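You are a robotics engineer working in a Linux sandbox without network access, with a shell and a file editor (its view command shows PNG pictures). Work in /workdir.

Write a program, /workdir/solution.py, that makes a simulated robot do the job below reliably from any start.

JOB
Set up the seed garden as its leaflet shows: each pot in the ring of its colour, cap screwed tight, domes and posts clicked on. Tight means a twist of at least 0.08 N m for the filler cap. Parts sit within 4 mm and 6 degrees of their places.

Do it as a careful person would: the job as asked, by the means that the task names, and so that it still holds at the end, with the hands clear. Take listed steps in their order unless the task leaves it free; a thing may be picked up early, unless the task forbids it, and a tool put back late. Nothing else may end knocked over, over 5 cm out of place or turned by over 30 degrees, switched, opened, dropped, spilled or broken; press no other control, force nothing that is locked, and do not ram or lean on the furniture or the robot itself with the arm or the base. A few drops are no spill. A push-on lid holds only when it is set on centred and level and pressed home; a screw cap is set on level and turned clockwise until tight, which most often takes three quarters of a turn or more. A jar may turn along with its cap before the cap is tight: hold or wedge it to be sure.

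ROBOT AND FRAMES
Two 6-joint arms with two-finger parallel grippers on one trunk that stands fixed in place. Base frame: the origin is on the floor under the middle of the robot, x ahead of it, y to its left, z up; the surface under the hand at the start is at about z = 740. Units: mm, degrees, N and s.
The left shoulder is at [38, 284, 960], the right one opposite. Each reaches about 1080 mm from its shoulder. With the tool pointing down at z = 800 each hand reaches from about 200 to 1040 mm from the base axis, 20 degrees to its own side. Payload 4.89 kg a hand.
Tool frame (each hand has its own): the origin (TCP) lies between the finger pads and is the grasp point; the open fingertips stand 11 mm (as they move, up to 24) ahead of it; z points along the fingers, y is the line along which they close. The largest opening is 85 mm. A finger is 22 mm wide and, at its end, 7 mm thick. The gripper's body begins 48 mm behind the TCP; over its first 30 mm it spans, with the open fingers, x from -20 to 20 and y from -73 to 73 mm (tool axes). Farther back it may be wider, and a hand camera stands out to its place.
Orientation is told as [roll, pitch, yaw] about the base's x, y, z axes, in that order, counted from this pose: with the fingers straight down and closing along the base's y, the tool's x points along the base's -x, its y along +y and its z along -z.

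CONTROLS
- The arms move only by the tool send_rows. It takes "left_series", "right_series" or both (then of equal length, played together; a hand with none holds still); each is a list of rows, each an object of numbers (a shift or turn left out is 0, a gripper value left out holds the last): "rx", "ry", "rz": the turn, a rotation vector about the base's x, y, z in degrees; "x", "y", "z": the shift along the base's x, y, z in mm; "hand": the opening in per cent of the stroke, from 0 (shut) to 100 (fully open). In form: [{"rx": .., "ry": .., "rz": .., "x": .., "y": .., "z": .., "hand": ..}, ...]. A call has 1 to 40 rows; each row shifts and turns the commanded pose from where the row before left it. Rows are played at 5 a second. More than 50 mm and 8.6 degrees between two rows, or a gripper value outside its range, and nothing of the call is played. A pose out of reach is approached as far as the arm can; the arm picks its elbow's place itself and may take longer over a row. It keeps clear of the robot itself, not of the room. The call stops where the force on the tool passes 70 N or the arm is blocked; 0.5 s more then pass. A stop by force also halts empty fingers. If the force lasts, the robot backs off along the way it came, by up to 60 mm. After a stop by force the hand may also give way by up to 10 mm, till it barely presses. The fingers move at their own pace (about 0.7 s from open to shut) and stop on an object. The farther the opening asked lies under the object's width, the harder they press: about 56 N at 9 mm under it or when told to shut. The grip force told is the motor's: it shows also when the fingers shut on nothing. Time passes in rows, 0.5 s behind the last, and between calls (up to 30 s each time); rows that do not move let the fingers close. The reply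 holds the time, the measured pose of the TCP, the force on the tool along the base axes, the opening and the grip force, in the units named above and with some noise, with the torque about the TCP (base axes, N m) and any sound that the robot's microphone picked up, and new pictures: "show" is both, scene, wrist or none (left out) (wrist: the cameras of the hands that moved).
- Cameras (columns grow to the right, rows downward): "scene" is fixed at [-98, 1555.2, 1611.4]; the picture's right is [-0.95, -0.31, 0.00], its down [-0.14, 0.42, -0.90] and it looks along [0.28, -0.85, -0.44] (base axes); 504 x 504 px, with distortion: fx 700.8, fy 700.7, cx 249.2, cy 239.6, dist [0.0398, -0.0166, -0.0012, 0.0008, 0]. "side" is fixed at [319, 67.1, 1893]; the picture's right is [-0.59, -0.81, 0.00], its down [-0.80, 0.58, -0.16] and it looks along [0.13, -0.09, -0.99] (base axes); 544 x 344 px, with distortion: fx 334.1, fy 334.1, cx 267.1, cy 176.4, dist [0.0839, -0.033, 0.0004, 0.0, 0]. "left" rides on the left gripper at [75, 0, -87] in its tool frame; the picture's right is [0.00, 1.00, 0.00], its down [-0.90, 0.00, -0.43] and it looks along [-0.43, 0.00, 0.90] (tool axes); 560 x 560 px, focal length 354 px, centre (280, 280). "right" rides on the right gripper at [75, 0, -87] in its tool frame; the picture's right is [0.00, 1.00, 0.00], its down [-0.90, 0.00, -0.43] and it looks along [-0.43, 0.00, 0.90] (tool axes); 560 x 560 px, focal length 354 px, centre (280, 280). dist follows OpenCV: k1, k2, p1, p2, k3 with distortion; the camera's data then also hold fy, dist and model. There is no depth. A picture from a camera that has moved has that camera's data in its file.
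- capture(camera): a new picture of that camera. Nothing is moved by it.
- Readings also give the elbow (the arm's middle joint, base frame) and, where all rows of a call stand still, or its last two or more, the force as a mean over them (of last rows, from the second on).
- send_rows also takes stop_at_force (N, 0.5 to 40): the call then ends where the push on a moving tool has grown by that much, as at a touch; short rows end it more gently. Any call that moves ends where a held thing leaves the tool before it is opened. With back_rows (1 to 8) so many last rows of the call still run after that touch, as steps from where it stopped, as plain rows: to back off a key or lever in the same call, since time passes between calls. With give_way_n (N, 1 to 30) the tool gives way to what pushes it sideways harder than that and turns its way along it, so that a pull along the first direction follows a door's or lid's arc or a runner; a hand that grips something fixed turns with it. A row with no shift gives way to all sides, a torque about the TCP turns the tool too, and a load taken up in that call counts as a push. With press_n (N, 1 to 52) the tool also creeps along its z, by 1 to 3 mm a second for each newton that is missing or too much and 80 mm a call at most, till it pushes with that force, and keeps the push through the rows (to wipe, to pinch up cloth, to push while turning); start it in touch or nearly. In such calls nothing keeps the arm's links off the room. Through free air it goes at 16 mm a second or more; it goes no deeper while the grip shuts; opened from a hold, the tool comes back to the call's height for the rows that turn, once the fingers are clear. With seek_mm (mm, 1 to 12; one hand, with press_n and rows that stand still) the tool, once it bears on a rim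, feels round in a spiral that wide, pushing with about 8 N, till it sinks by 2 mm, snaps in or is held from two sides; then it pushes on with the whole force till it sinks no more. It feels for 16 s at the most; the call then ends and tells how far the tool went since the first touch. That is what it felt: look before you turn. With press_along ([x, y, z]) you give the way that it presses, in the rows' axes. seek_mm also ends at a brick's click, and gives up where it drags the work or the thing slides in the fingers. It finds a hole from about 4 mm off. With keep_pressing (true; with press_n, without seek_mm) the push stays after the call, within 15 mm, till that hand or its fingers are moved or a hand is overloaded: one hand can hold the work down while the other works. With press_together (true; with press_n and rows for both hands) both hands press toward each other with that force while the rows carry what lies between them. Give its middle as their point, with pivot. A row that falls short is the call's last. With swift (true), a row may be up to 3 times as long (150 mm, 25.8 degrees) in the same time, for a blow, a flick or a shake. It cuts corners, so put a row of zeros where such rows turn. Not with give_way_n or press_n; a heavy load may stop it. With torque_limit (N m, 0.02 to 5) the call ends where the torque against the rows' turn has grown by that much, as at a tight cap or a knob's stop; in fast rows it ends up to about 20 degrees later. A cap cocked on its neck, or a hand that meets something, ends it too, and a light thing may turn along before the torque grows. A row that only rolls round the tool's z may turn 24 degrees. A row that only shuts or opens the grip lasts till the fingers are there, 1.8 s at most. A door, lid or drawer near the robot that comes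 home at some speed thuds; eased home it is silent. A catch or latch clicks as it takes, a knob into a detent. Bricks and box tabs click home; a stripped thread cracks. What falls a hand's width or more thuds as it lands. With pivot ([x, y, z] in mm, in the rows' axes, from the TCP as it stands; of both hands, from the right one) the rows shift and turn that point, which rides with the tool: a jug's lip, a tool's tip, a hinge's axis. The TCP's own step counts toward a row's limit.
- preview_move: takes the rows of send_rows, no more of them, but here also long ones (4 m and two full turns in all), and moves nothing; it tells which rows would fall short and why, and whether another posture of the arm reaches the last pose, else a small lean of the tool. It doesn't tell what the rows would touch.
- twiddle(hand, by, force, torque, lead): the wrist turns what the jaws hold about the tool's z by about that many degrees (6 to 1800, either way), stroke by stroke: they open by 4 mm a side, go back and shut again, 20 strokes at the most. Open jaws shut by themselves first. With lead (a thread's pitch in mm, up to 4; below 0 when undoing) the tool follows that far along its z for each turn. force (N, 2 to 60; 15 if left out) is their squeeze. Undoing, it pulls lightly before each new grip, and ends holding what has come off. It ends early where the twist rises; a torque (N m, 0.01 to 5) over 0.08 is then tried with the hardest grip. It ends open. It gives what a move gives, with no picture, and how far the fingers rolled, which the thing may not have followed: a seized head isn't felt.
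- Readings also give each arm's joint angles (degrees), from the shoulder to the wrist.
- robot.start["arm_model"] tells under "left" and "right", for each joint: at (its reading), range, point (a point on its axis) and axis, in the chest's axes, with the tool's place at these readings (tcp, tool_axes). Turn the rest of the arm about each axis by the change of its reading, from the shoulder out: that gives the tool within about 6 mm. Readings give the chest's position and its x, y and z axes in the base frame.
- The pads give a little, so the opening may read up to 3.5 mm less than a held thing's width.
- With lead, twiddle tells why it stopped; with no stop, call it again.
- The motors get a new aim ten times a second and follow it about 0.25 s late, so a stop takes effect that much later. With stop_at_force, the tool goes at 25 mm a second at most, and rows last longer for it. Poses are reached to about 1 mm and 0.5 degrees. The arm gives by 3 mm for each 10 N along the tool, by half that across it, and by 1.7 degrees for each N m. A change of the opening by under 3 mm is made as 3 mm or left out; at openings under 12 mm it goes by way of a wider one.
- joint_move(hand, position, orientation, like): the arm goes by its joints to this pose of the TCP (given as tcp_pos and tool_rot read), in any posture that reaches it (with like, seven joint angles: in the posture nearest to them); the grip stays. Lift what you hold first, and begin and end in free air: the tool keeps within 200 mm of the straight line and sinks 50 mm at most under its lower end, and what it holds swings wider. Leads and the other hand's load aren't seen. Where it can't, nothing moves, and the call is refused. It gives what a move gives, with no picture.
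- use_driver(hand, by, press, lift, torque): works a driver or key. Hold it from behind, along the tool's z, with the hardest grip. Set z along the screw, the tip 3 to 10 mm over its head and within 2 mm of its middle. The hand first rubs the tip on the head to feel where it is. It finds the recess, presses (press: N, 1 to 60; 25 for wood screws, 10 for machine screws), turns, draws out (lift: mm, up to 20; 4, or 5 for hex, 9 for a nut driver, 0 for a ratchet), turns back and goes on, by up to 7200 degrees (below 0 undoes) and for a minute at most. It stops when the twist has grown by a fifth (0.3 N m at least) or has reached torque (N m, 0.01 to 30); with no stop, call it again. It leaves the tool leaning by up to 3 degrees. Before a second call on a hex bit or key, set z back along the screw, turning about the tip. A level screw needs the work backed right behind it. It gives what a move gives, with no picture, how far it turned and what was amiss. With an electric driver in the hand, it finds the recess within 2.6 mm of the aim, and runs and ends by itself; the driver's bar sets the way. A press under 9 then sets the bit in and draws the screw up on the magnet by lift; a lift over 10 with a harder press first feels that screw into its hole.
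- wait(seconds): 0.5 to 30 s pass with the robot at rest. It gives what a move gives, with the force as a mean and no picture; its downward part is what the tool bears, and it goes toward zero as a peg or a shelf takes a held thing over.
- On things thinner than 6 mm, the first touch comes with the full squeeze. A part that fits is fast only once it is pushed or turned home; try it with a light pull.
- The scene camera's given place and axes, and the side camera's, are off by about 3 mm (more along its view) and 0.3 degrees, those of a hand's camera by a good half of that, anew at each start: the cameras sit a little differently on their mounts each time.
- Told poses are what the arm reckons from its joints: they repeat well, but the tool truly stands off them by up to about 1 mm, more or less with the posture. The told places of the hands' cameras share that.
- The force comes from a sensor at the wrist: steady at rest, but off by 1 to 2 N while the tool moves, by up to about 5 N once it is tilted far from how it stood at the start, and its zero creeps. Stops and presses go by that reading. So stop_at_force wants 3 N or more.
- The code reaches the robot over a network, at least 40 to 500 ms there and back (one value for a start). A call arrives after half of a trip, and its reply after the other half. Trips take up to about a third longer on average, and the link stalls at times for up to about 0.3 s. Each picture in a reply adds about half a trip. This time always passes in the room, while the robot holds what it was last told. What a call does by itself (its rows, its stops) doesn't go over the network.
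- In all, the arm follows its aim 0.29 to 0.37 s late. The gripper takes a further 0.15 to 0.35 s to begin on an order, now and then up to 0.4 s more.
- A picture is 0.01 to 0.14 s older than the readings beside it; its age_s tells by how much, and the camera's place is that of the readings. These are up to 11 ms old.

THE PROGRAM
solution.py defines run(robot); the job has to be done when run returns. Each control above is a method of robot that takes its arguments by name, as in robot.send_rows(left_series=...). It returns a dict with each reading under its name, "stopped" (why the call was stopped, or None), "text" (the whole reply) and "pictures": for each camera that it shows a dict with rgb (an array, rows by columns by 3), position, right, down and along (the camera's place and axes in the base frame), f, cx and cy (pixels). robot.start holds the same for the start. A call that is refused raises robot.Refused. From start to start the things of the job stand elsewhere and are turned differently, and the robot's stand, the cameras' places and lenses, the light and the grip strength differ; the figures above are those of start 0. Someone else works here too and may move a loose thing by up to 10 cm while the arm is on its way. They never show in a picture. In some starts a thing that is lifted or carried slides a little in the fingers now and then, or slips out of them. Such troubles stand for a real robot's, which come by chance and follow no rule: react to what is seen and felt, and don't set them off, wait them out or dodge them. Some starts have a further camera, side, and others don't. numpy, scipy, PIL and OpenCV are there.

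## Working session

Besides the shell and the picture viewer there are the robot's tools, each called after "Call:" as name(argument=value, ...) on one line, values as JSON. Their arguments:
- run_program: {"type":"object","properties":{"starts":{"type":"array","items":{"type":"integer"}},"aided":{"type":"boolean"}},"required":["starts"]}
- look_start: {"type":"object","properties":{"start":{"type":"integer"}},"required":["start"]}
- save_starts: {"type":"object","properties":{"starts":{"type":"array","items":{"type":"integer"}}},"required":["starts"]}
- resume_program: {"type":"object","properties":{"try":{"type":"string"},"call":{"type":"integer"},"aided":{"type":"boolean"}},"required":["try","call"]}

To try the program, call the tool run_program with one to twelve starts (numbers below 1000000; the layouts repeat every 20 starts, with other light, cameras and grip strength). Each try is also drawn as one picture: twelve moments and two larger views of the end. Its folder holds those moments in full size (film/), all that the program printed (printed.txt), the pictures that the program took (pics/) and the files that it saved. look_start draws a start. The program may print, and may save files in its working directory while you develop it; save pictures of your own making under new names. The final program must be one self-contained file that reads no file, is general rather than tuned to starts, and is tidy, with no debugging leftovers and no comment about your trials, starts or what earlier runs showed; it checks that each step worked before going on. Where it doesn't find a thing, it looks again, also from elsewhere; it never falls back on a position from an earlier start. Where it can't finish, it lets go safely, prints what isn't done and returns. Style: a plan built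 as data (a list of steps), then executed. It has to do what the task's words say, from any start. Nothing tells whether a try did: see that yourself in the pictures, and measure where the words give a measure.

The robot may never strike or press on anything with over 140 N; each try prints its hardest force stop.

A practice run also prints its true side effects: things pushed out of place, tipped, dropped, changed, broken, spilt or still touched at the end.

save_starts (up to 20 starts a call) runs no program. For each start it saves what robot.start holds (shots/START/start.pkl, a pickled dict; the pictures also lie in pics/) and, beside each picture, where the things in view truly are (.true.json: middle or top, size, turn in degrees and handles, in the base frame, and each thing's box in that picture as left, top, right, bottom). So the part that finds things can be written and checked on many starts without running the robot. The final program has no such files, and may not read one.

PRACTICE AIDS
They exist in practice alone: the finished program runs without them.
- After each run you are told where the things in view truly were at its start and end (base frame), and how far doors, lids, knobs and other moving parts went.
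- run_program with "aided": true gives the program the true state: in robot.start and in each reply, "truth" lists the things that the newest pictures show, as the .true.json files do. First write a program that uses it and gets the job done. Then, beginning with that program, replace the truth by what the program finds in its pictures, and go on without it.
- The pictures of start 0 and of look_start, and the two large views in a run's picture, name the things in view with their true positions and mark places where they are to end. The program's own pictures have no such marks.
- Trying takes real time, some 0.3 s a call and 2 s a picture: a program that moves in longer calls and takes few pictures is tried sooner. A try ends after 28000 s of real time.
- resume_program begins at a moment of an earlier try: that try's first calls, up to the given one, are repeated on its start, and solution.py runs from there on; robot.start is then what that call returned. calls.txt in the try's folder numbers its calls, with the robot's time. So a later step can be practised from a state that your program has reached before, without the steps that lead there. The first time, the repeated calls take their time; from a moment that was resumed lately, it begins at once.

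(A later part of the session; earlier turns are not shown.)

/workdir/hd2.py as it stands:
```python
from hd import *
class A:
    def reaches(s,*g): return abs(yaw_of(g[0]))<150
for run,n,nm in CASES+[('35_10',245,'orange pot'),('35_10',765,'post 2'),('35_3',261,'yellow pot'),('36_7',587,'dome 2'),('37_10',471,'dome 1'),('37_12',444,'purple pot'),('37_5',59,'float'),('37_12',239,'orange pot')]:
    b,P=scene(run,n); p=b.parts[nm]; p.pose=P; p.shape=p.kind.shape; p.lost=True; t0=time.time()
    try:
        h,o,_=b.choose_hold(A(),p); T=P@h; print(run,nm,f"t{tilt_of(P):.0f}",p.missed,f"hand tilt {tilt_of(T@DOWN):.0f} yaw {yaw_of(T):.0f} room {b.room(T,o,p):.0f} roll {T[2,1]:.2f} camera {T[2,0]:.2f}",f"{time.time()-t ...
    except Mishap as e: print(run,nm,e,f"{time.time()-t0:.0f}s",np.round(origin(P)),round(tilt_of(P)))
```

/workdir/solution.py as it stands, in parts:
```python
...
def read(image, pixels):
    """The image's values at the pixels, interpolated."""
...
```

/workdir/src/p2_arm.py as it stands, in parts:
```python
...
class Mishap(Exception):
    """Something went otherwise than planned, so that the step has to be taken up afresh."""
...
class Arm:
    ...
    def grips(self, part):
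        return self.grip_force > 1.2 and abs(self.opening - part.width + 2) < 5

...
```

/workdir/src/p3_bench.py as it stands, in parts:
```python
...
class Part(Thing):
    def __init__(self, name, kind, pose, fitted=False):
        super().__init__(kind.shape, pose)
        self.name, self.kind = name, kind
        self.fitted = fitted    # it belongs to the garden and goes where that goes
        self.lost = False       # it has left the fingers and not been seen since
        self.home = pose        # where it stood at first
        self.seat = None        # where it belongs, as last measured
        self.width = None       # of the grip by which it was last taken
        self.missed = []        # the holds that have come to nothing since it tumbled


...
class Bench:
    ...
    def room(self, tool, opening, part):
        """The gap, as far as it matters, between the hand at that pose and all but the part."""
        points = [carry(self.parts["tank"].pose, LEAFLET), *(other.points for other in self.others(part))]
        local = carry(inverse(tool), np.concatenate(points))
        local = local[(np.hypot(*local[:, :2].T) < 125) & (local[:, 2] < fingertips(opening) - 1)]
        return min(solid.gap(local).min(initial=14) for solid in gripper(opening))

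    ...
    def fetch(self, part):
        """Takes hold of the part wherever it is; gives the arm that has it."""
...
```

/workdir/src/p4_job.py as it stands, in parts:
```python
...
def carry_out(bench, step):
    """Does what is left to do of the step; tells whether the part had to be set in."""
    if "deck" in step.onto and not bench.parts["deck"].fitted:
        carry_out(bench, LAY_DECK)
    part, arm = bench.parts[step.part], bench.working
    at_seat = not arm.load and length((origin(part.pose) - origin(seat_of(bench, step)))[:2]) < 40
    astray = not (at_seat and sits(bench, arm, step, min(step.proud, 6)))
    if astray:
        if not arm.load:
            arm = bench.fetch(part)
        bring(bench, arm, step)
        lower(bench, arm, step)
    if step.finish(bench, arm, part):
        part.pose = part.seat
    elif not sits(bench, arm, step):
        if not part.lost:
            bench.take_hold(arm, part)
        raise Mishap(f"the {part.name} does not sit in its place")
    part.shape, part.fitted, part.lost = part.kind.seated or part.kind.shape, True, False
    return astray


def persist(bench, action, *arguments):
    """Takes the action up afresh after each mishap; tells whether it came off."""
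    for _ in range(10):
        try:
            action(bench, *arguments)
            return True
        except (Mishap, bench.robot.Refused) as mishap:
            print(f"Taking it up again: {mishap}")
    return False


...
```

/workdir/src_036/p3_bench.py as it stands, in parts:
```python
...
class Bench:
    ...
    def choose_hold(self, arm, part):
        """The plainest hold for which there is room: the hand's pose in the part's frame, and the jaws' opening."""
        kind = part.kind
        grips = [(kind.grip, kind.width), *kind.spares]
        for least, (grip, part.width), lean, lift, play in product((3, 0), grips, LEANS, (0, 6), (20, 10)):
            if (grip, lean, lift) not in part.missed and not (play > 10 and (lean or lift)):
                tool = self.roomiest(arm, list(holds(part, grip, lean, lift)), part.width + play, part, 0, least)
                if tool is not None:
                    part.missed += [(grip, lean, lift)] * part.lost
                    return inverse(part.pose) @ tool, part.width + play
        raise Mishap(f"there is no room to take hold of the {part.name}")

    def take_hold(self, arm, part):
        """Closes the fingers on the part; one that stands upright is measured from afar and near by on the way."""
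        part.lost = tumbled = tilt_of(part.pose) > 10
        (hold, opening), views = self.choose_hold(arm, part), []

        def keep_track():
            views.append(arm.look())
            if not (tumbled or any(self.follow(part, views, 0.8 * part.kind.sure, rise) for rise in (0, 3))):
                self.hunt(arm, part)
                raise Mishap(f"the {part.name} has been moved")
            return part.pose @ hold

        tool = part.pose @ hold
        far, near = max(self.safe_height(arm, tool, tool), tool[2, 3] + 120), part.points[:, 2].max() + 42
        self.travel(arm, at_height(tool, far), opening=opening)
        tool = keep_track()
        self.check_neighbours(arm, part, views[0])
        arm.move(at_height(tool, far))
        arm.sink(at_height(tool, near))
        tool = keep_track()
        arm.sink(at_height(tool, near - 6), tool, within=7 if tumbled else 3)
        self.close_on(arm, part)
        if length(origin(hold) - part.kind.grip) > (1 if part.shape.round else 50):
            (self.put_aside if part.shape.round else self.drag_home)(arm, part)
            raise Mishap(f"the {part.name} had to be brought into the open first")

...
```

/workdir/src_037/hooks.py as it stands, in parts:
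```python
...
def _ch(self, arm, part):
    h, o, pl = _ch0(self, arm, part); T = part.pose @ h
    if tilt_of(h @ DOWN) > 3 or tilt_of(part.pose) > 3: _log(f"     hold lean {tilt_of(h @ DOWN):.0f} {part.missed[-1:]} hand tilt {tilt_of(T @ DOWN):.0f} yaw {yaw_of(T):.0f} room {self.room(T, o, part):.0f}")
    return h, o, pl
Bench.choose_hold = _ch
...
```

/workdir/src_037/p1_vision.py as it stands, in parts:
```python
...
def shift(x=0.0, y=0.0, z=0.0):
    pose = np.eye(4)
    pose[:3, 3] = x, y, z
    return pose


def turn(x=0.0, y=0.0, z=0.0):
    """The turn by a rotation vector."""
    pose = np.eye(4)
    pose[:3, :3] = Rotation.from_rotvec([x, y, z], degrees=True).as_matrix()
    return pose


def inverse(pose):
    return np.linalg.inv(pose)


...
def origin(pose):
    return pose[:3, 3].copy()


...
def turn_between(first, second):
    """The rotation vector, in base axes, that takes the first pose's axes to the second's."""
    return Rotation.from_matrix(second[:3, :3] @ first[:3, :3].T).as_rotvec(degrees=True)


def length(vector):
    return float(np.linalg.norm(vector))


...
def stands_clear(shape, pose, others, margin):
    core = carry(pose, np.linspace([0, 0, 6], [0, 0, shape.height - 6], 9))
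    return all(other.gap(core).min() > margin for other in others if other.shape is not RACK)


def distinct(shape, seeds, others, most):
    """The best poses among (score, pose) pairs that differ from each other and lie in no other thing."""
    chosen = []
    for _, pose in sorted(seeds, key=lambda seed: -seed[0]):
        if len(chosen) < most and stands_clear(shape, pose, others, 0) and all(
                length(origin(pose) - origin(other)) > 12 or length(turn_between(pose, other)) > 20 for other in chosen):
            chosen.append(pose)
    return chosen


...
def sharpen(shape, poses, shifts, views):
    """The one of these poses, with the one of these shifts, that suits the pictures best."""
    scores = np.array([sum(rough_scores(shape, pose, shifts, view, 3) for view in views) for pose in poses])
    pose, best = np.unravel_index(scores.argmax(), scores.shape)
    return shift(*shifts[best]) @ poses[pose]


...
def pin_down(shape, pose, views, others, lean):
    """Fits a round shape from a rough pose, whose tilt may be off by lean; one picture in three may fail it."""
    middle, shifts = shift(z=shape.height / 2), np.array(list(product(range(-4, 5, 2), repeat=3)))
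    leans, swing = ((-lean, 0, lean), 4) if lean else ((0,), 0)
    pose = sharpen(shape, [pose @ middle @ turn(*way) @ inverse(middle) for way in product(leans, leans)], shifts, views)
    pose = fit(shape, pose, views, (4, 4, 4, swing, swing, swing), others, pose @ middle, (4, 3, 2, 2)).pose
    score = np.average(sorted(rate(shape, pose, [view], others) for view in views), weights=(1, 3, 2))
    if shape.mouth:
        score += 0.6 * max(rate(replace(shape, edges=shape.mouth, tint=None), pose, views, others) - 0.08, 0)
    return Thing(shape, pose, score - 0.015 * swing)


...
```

```bash
cd /workdir && python3 build.py final && awk 'length>120{print FILENAME": "FNR": "length}' src/p*.py; python3 -m pyflakes solution.py 2>&1 | head; python3 - <<'E'
import re,ast
s=open('/workdir/solution.py').read(); t=ast.parse(s)
names=set()
for n in ast.walk(t):
    if isinstance(n,(ast.FunctionDef,ast.ClassDef)): names.add(n.name)
    if isinstance(n,ast.Name) and isinstance(n.ctx,ast.Store): names.add(n.id)
    if isinstance(n,ast.Attribute) and isinstance(n.ctx,ast.Store): names.add(n.attr)
    if isinstance(n,ast.arg): names.add(n.arg)
    if isinstance(n,ast.alias): names.add(n.asname or n.name)
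print([n for n in sorted(names) if len(re.findall(r'\b'+re.escape(n)+r'\b',s))<2])
E
wc -l solution.py; sed -n '/# ---- handling/,/def fingertips_on/p' src/p3_bench.py
```

```text
src/p1_vision.py: 618: 121
src/p1_vision.py: 693: 121
python3.13: No module named pyflakes
[]
1612 solution.py
    # ---- handling

    def fetch(self, part):
        """Takes hold of the part wherever it is; gives the arm that has it."""
        if part.lost:
            self.hunt(self.working, part)
        arm = self.take_arm(origin(part.pose))
        if not arm.calibrated:
            self.calibrate(arm)
        self.take_hold(arm, part)
        return arm

    def choose_hold(self, arm, part):
        """The plainest hold for which there is room.

        Gives the hand's pose in the part's frame, the jaws' opening, and whether the part can be set in so."""
        grips = part.kind.grips
        for least, grip, lean, lift, play in product((3, 0), grips, LEANS, (0, 6), (20, 10)):
            if (grip, lean, lift) in part.missed or play > 10 and (lean or lift) or grip.roll and lean:
                continue
            tool = self.roomiest(arm, list(holds(part, grip, lean, lift)), grip.width + play, part, 0, least)
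            if tool is not None:
                part.width = grip.width
                part.missed += [(grip, lean, lift)] * part.lost
                awkward = part.shape.round and (part.lost or lift or lean > 24)
                return inverse(part.pose) @ tool, grip.width + play, grip is grips[0] and not awkward
        if part.lost:
            self.nudge(arm, part)
        raise Mishap(f"there was no room to take hold of the {part.name}")

    def take_hold(self, arm, part):
        """Closes the fingers on the part; one that stands upright is measured from afar and near by on the way."""
        part.lost = tumbled = tilt_of(part.pose) > 10
        (hold, opening, plain), views = self.choose_hold(arm, part), []

        def keep_track():
            views.append(arm.look())
            if not (tumbled or any(self.follow(part, views, 0.8 * part.kind.sure, rise) for rise in (0, 3))):
                self.hunt(arm, part)
                raise Mishap(f"the {part.name} has been moved")
            return part.pose @ hold

        tool = part.pose @ hold
        far, near = max(self.safe_height(arm, tool, tool), tool[2, 3] + 120), part.points[:, 2].max() + 42
        self.travel(arm, at_height(tool, far), opening=opening)
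        tool = keep_track()
        self.check_neighbours(arm, part, views[0])
        arm.move(at_height(tool, far))
        arm.sink(at_height(tool, near))
        tool = keep_track()
        arm.sink(at_height(tool, near - 6), tool, within=7 if tumbled else 3)
        self.close_on(arm, part)
        if not plain:
            (self.put_aside if part.shape.round else self.drag_home)(arm, part)
        part.missed = []
        if not plain:
            raise Mishap(f"the {part.name} had to be brought into the open first")

    def close_on(self, arm, part):
        kind, opening = part.kind, arm.opening
        arm.set_opening(part.width - kind.squeeze)
        if not arm.grips(part):
            arm.set_opening(opening)
            raise Mishap(f"the fingers did not close on the {part.name}")
        if kind.shape.round:
            part.pose = part.pose @ turn(z=heading(inverse(part.pose) @ arm.tool @ turn(z=90)) - 90)
        flat = (arm.opening + 0.5) / part.width if kind.soft else 1.0
        part.shape = replace(kind.held or kind.shape, flat=flat, tint=None)
        arm.load, arm.in_hand, arm.clicked = part, inverse(arm.tool) @ part.pose, False

    def open_spots(self, part):
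        """Yields places on the mat that lie far from all else, within the bounds of where the kit stood."""
        tank = self.parts["tank"].pose
        homes = carry(inverse(tank), [origin(other.home) for other in self.parts.values()])[:, :2]
        spots = np.array(list(product(*map(np.arange, homes.min(axis=0), homes.max(axis=0) + 1, (20, 20)), [0])))
        spots = carry(tank, spots[Box((-140, 140), (-60, 60), (-1, 1)).gap(spots) > 0])
        gaps, _ = KDTree(np.concatenate([other.points[:, :2] for other in self.others(part)])).query(spots[:, :2])
        merits = np.minimum(gaps, 90) - 0.03 * np.linalg.norm(spots - origin(part.pose), axis=1)
        for _ in range(8):
            best = spots[merits.argmax()]
            merits[np.linalg.norm(spots - best, axis=1) < 70] = -np.inf
            yield best

    def put_aside(self, arm, part):
        """Puts the load down in the open, as nearly upright as this hold allows, and so that a better one is free."""
        kind = part.kind
        for tilt in (0, kind.shape.resting_tilt, 180):
            attitude = min((turn(y=tilt) @ turn(z=twin) for twin in kind.twins),
                           key=lambda pose: tilt_of(pose @ inverse(arm.in_hand) @ DOWN))
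            if tilt_of(attitude @ inverse(arm.in_hand) @ DOWN) < MOST_TILT:
                break
        for spot, angle in product(self.open_spots(part), (90, -90, 180, 45, -45, 135, -135, 0)):
            points = carry(turn(z=angle) @ attitude, kind.shape.points)
            pose = shift(*spot - [*points.mean(axis=0)[:2], points[:, 2].min()]) @ turn(z=angle) @ attitude
            part.pose, now = pose, pose @ inverse(arm.in_hand)
            then = holds(part, kind.grips[0], {0: 0, 180: 130}.get(tilt, 48))
            if all(self.roomiest(taker, list(tools), kind.grips[0].width + 10, part, 0, 4) is not None
                   for taker, tools in ((arm, [now]), (self.arm_for(spot), then))):
                self.travel(arm, above(now, 25))
                self.measure_load(arm, arm.look())
                arm.feel(above(pose @ inverse(arm.in_hand), -12), force=3)
                self.release(arm)
                part.home = pose
                return
        part.pose = arm.tool @ arm.in_hand
        self.release(arm)
        raise Mishap(f"there is no open place for the {part.name}")

    def drag_home(self, arm, part):
        """Drags the load back over the mat toward where it lay at first."""
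        way = (origin(part.home) - origin(part.pose))[:2]
        arm.feel(above(arm.aim, 2), shift(*way, 2) @ arm.aim, force=12, pace=5)
        self.release(arm)

    def nudge(self, arm, part):
        """Drags a hemmed-in part a little way toward more room, under the shut fingertips."""
        crowd = KDTree(np.concatenate([other.points for other in self.others(part)]))
        way = max((carry(turn(z=angle), [40, 0, 0]) for angle in range(0, 360, 15)),
                  key=lambda way: sum(crowd.query(part.points + share * way)[0].min() for share in (0.3, 0.6, 1)))
        self.fingertips_on(arm, part)
        arm.press(4)
        arm.press(4, shift(*way) @ arm.aim)
        arm.move(above(arm.tool, 50), pace=10)
        part.pose, part.missed = shift(*way) @ part.pose, []

    def fingertips_on(self, arm, part):
```

```bash
cd /workdir && cp -r src src_039 && cat > /tmp/e.py <<'E'
import sys; sys.path.insert(0,'/workdir'); from ed import sub
sub('p3','''        """The plainest hold for which there is room.

        Gives the hand's pose in the part's frame, the jaws' opening, and whether the part can be set in so."""
''','''        """The plainest hold for which there is room: the hand's pose in the part's frame, and the jaws' opening."""
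''')
sub('p3','''                part.width = grip.width
                part.missed += [(grip, lean, lift)] * part.lost
                awkward = part.shape.round and (part.lost or lift or lean > 24)
                return inverse(part.pose) @ tool, grip.width + play, grip is grips[0] and not awkward
        if part.lost:
''','''                part.width = grip.width
                part.awkward = grip is not grips[0] or part.shape.round and (part.lost or lift > 0 or lean > 24)
                part.missed += [(grip, lean, lift)] * part.lost
                return inverse(part.pose) @ tool, grip.width + play
        if part.lost or part.pose[2, 3] < self.level + 4:
''')
sub('p3','(hold, opening, plain), views','(hold, opening), views')
sub('p3','''        if not plain:
            (self.put_aside if part.shape.round else self.drag_home)(arm, part)
        part.missed = []
        if not plain:
            raise Mishap(f"the {part.name} had to be brought into the open first")
''','')
sub('p3','                part.home = pose\n','                part.home, part.missed = pose, []\n')
sub('p3','part.pose, part.missed = shift(*way) @ part.pose, []','part.pose, part.lost, part.missed = shift(*way) @ part.pose, True, []')
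sub('p3','        self.missed = [] ','        self.awkward = False    # that hold is good only for getting it into the open\n        self.missed = [] ')
sub('p4','''            arm = bench.fetch(part)
''','''            arm = bench.fetch(part)
        if part.awkward:
            (bench.put_aside if part.shape.round else bench.drag_home)(arm, part)
            raise Mishap(f"the {part.name} had to be brought into the open first")
''')
sub('p4','    for _ in range(10):\n        try:','    for _ in range(12):\n        try:')
sub('p1','''        if len(chosen) < most and stands_clear(shape, pose, others, 0) and all(
                length(origin(pose) - origin(other)) > 12 or length(turn_between(pose, other)) > 20 for other in chosen):
            chosen.append(pose)
''','''        differs = (length(origin(pose) - origin(other)) > 12 or length(turn_between(pose, other)) > 20
                   for other in chosen)
        if len(chosen) < most and stands_clear(shape, pose, others, 0) and all(differs):
            chosen.append(pose)
''')
sub('p1','''    pose = sharpen(shape, [pose @ middle @ turn(*way) @ inverse(middle) for way in product(leans, leans)], shifts, views)
''','''    poses = [pose @ middle @ turn(*way) @ inverse(middle) for way in product(leans, leans)]
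    pose = sharpen(shape, poses, shifts, views)
''')
E
python3 /tmp/e.py && sed -i 's/h, o, pl = _ch0/h, o = _ch0/; s/^    return h, o, pl$/    return h, o/' src/hooks.py && sed -i 's/h,o,_=b.choose_hold/h,o=b.choose_hold/' hd2.py && python3 build.py dev snap=0 && awk 'length>120{print FILENAME": "FNR": "length}' src/p*.py; sed -n '/^class Part/,/^# ----/p' src/p3_bench.py
```

```text
class Part(Thing):
    def __init__(self, name, kind, pose, fitted=False):
        super().__init__(kind.shape, pose)
        self.name, self.kind = name, kind
        self.fitted = fitted    # it belongs to the garden and goes where that goes
        self.lost = False       # it has left the fingers and not been seen since
        self.home = pose        # where it stood at first
        self.seat = None        # where it belongs, as last measured
        self.width = None       # of the grip by which it was last taken
        self.awkward = False    # that hold is good only for getting it into the open
        self.missed = []        # the holds that have come to nothing since it tumbled


# ---------------------------------------------------------------------------- the workbench
```

```bash
cd /workdir && ls && wc -l src/*.py && cat build.py
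```

```text
build.py
caps.py
cases.pkl
cs.py
dev.py
domes.py
ed.py
ends.py
ev.py
falls.py
found.pkl
fv.py
fz.py
grid.py
hd.py
hd2.py
lg.sh
m0.py
m1.py
m2.py
m3.py
m4.py
pf.py
pics
prof.py
rec.sh
rescore.py
runs
shots
show.py
side.py
solution.py
src
src_025
src_029
src_032
src_035
src_036
src_037
src_039
start0
stats.py
t.png
t1.png
t1.py
t10.py
t11.py
t12.py
t13.py
t2.png
t2.py
t3.png
t3.py
t4.py
t5.py
t6.py
t7.py
t8.py
t9.py
tl.out
tl.py
tools_list.py
up.py
v
x_drop.py
x_fall.py
x_lost.py
x_side.py
x_slip.py
x_slip2.py
  146 src/hooks.py
  735 src/p1_vision.py
  164 src/p2_arm.py
  470 src/p3_bench.py
  242 src/p4_job.py
 1757 total
"""build.py final | dev [last=N] [resume=runs/X:step]"""
import sys,base64,pickle,glob
src=''.join(open(f).read() for f in sorted(glob.glob('/workdir/src/p[0-9]_*.py')))
o=dict(a.split('=') for a in sys.argv[2:])
if sys.argv[1]!='final':
    res=''
    if 'resume' in o:
        d,i=o['resume'].split(':'); b=open(f'{d}/state{i}.pkl','rb').read(); res=base64.b64encode(b).decode(); print('resume at call',pickle.loads(b)['n'])
    src+=f"\n_RESUME={res!r}\n_LAST={o.get('last',99)}\n_SNAP={o.get('snap',1)}\n_FIRST={o.get('first')}\n_AT={o.get('at',0)}\n"+open('/workdir/src/hooks.py').read()
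    if 'extra' in o: src+=open(o['extra']).read()
open('/workdir/solution.py','w').write(src); compile(src,'s','exec')
```

```bash
cd /workdir && cat src/p4_job.py
```

```text
# ---------------------------------------------------------------------------- finishing a joint
# Each of these begins with the part resting in its seat, in the fingers or not,
# and tells whether it was heard or felt to be home.

CAP_TWIST = 0.115   # N m, safely over the 0.08 asked for
SWING = 82          # the wrist screws from this yaw to its opposite


def let_go(bench, arm, part):
    if arm.load:
        bench.release(arm)
    return False


def press_till_click(arm):
    """Pushes ever harder till a click is heard; no fit withstands the last of these forces."""
    for force in (15, 27, 39, 50):
        if not arm.clicked:
            arm.press(force)


def push_home(bench, arm, part):
    """Pushes the part home in the grip; should it slide there, the palm takes over."""
    if not arm.load:
        bench.take_hold(arm, part)
    press_till_click(arm)
    bench.release(arm)
    return arm.clicked


def tap_home(bench, arm, part):
    """Presses a thin part home from above with the shut fingers."""
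    let_go(bench, arm, part)
    if not bench.fingertips_on(arm, part):
        raise Mishap(f"the {part.name} cannot be felt")
    press_till_click(arm)
    proud = arm.tool[2, 3] - fingertips(0) - part.shape.height - part.seat[2, 3]
    arm.move(above(arm.tool, 20), pace=20, opening=part.width + 10)
    if not arm.clicked and proud > 2:
        bench.take_hold(arm, part)
        raise Mishap(f"the {part.name} sat askew")
    return arm.clicked


def screw_stroke(arm, axis, force):
    """Turns the load clockwise till the wrist is at its end, or till the twist rises and then in small steps.

    The hand bears down, so that deck and tank can neither turn along nor tip.  Tells whether it got tight."""
    def at_yaw(yaw):
        return shift(*axis) @ turn(z=yaw - yaw_of(arm.aim)) @ shift(*-axis) @ arm.aim

    untwisted, yaws = arm.twist(), np.arange(yaw_of(arm.aim), -SWING, -4)[1:41]
    if not (len(yaws) and arm.press(force, *map(at_yaw, yaws), torque_limit=0.085)):
        return False
    for _ in range(14):
        arm.press(12, arm.aim, at_yaw(yaw_of(arm.aim) - 1.5), keep_pressing=True)
        tight = arm.twist() - untwisted > CAP_TWIST
        if tight:
            break
    arm.press(3)   # ends the push, which would drive the opening fingers down on the deck
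    return tight


def screw_tight(bench, arm, part):
    """Screws the cap down stroke by stroke.

    The twist counts only with the fingertips clear of the deck and the deck flat on the tank."""
    if not arm.load:
        bench.take_hold(arm, part)
    deck, tight = bench.parts["deck"], False
    height = part.seat[2, 3] + part.kind.grips[0].point[2] + 2
    for stroke in range(8):
        if stroke:
            again = at_height(moved_to(pointing(SWING), carry(deck.pose, [*NECK, 0])), height)
            arm.move(at_height(again, arm.aim[2, 3]), within=1)
            arm.sink(again)
            bench.close_on(arm, part)
        tight = screw_stroke(arm, origin(arm.tool if stroke else part.pose), 10 if stroke else 5)
        tight &= stroke > 0 and arm.tool[2, 3] > height - 3.2
        bench.release(arm)
        part.fitted = True
        if tight or not bench.follow(deck, [arm.look()], 0.6):
            break
    if carry_out(bench, LAY_DECK) or not tight:
        raise Mishap(f"the {part.name} is not surely tight")
    return False


# ---------------------------------------------------------------------------- the plan

@dataclass(eq=False)
class Step:
    part: str
    onto: tuple         # the one or two parts that take it
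    seat: tuple         # its origin in their frame
    depth: float        # how far it goes in
    finish: callable = let_go
    proud: float = 6    # how far over its seat it may come to rest before it is finished
    drop: float = 0     # the last of the way, where the fingers cannot follow


POT_ORDER = list(enumerate(("orange", "yellow", "purple", "green"), 1))
LAY_DECK = Step("deck", ("tank",), (0, 0, 68.2), 34, proud=3)
PLAN = [
    Step("float", ("tank",), (*SLEEVE, 22.3), 12),
    LAY_DECK,
    Step("cap", ("deck",), (*NECK, 11.8), 10, screw_tight),
    *[Step(f"{colour} pot", ("deck",), (*RINGS[colour], -30.5), 41) for _, colour in POT_ORDER],
    *[Step(f"sponge {number}", (f"{colour} pot",), (0, 0, 3), 57, proud=18, drop=9) for number, colour in POT_ORDER],
    *[Step(f"dome {number}", (f"{colour} pot",), (0, 0, 53.5), 15, tap_home, proud=4.5)
      for number, colour in POT_ORDER],
    *[Step(f"post {number}", (f"lug {number}",), (0, 0, 29.5), 14, push_home) for number in (1, 2)],
    Step("lamp bar", ("post 1", "post 2"), (0, 0, 140), 16)]


def seat_of(bench, step):
    first, last = (bench.parts[step.onto[index]].pose for index in (0, -1))
    if len(step.onto) == 2:
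        way = origin(first) - origin(last)
        first = shift(*origin(last) + way / 2) @ turn(z=np.degrees(np.arctan2(way[1], way[0])))
    return first @ shift(*step.seat)


def placing(bench, arm, step):
    """The hand's pose at which its load is in the seat."""
    part = arm.load
    part.seat = seat_of(bench, step)
    tools = [part.seat @ turn(z=twin) @ inverse(arm.in_hand) for twin in part.kind.twins]
    tool = bench.roomiest(arm, tools, part.width + 10, part, yaw_of(arm.tool))
    if tool is None:
        raise Mishap(f"the place of the {part.name} is out of reach")
    return tool


def bring(bench, arm, step):
    """Measures seat and load, and holds the one just over the other."""
    (distance, more_yaw, aside), garden = arm.load.kind.peek, bench.garden
    yaw = yaw_of(placing(bench, arm, step)) + more_yaw
    for base in (bench.parts[name] for name in step.onto):
        target = carry(base.pose, [*step.seat[:2], base.shape.height])
        view = bench.look_at(arm, target, distance, yaw, aside=aside)
        garden_seen = bench.follow(garden, [view], 0.5)
        if not (base is not garden and bench.follow(base, [view], 0.4) or garden_seen):
            bench.hunt(arm, garden)
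            raise Mishap(f"the {base.name} is not where it was")
    bench.measure_load(arm, view)
    bench.travel(arm, above(placing(bench, arm, step), step.depth + 22))
    bench.measure_load(arm, arm.look())


def lower(bench, arm, step):
    """Lowers the load into its seat by feel.

    Where it sticks, the hand yields to it under a light push, and else tries again a little to the side."""
    seated = placing(bench, arm, step)
    bottom = seated[2, 3] + (step.drop or -8)

    def is_in(doubt=0.0):
        return arm.clicked or arm.tool[2, 3] - seated[2, 3] < step.proud - doubt

    for attempt in range(12):
        goal = shift(*carry(turn(z=137.5 * attempt), [0.9 * np.sqrt(attempt), 0, 0])) @ seated
        arm.move(above(goal, step.depth + 4), pace=20, within=0.8)
        gap = arm.feel(at_height(goal, bottom))
        if not is_in(doubt=1.2):
            arm.press(10, give_way_n=2)
            gap = arm.feel(above(arm.tool, 1), at_height(arm.tool, bottom))
        if is_in() and (step.drop or gap > 1):
            return
        fell_through = is_in()
        arm.move(at_height(arm.tool, seated[2, 3] + step.depth + 4), pace=10)
        if fell_through:
            break
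    raise Mishap(f"the {step.part} did not find its seat")


def sits(bench, arm, step, proud=4.0):
    """Measures the part from near by and from above; tells whether it sits in its seat, or so far proud of it."""
    part, near = bench.parts[step.part], arm.look()
    part.shape = part.kind.seated or part.kind.shape
    top = carry(seat_of(bench, step), [0, 0, part.shape.height])
    part.pose = moved_to(part.pose, origin(seat_of(bench, step)))
    far = bench.look_at(arm, top, 190 if part.shape.round else 330, yaw_of(arm.tool))
    if bench.parts["deck"].fitted:
        bench.follow(bench.garden, [far], 0.5)
    part.seat = seat = seat_of(bench, step)
    if len(part.kind.twins) == 2 and length(turn_between(seat, part.pose)) > 90:
        seat = seat @ turn(z=180)
    found = bench.measure(part, [far, near], seat, rise=3)
    miss, askew = origin(found.pose) - origin(seat), turn_between(seat, found.pose)
    part.pose, part.fitted, part.lost = found.pose, False, found.score < 0.8 * part.kind.sure
    if part.lost or length(miss[:2]) > 4 or not -6 < miss[2] < proud or length(askew[:2]) > 1.5 or abs(askew[2]) > 3:
        return False
    part.pose = at_height(bench.measure(part, [far], seat).pose, seat[2, 3])
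    return True


def carry_out(bench, step):
    """Does what is left to do of the step; tells whether the part had to be set in."""
    if "deck" in step.onto and not bench.parts["deck"].fitted:
        carry_out(bench, LAY_DECK)
    part, arm = bench.parts[step.part], bench.working
    at_seat = not arm.load and length((origin(part.pose) - origin(seat_of(bench, step)))[:2]) < 40
    astray = not (at_seat and sits(bench, arm, step, min(step.proud, 6)))
    if astray:
        if not arm.load:
            arm = bench.fetch(part)
        if part.awkward:
            (bench.put_aside if part.shape.round else bench.drag_home)(arm, part)
            raise Mishap(f"the {part.name} had to be brought into the open first")
        bring(bench, arm, step)
        lower(bench, arm, step)
    if step.finish(bench, arm, part):
        part.pose = part.seat
    elif not sits(bench, arm, step):
        if not part.lost:
            bench.take_hold(arm, part)
        raise Mishap(f"the {part.name} does not sit in its place")
    part.shape, part.fitted, part.lost = part.kind.seated or part.kind.shape, True, False
    return astray


def persist(bench, action, *arguments):
    """Takes the action up afresh after each mishap; tells whether it came off."""
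    for _ in range(12):
        try:
            action(bench, *arguments)
            return True
        except (Mishap, bench.robot.Refused) as mishap:
            print(f"Taking it up again: {mishap}")
    return False


def run(robot):
    bench, steps = Bench(robot), list(PLAN)
    if persist(bench, Bench.survey):
        while steps and persist(bench, carry_out, steps[0]):
            steps.pop(0)
    persist(bench, Bench.clear_away)
    print("Not done: " + ", ".join(step.part for step in steps) if steps else "The seed garden is set up.")
```

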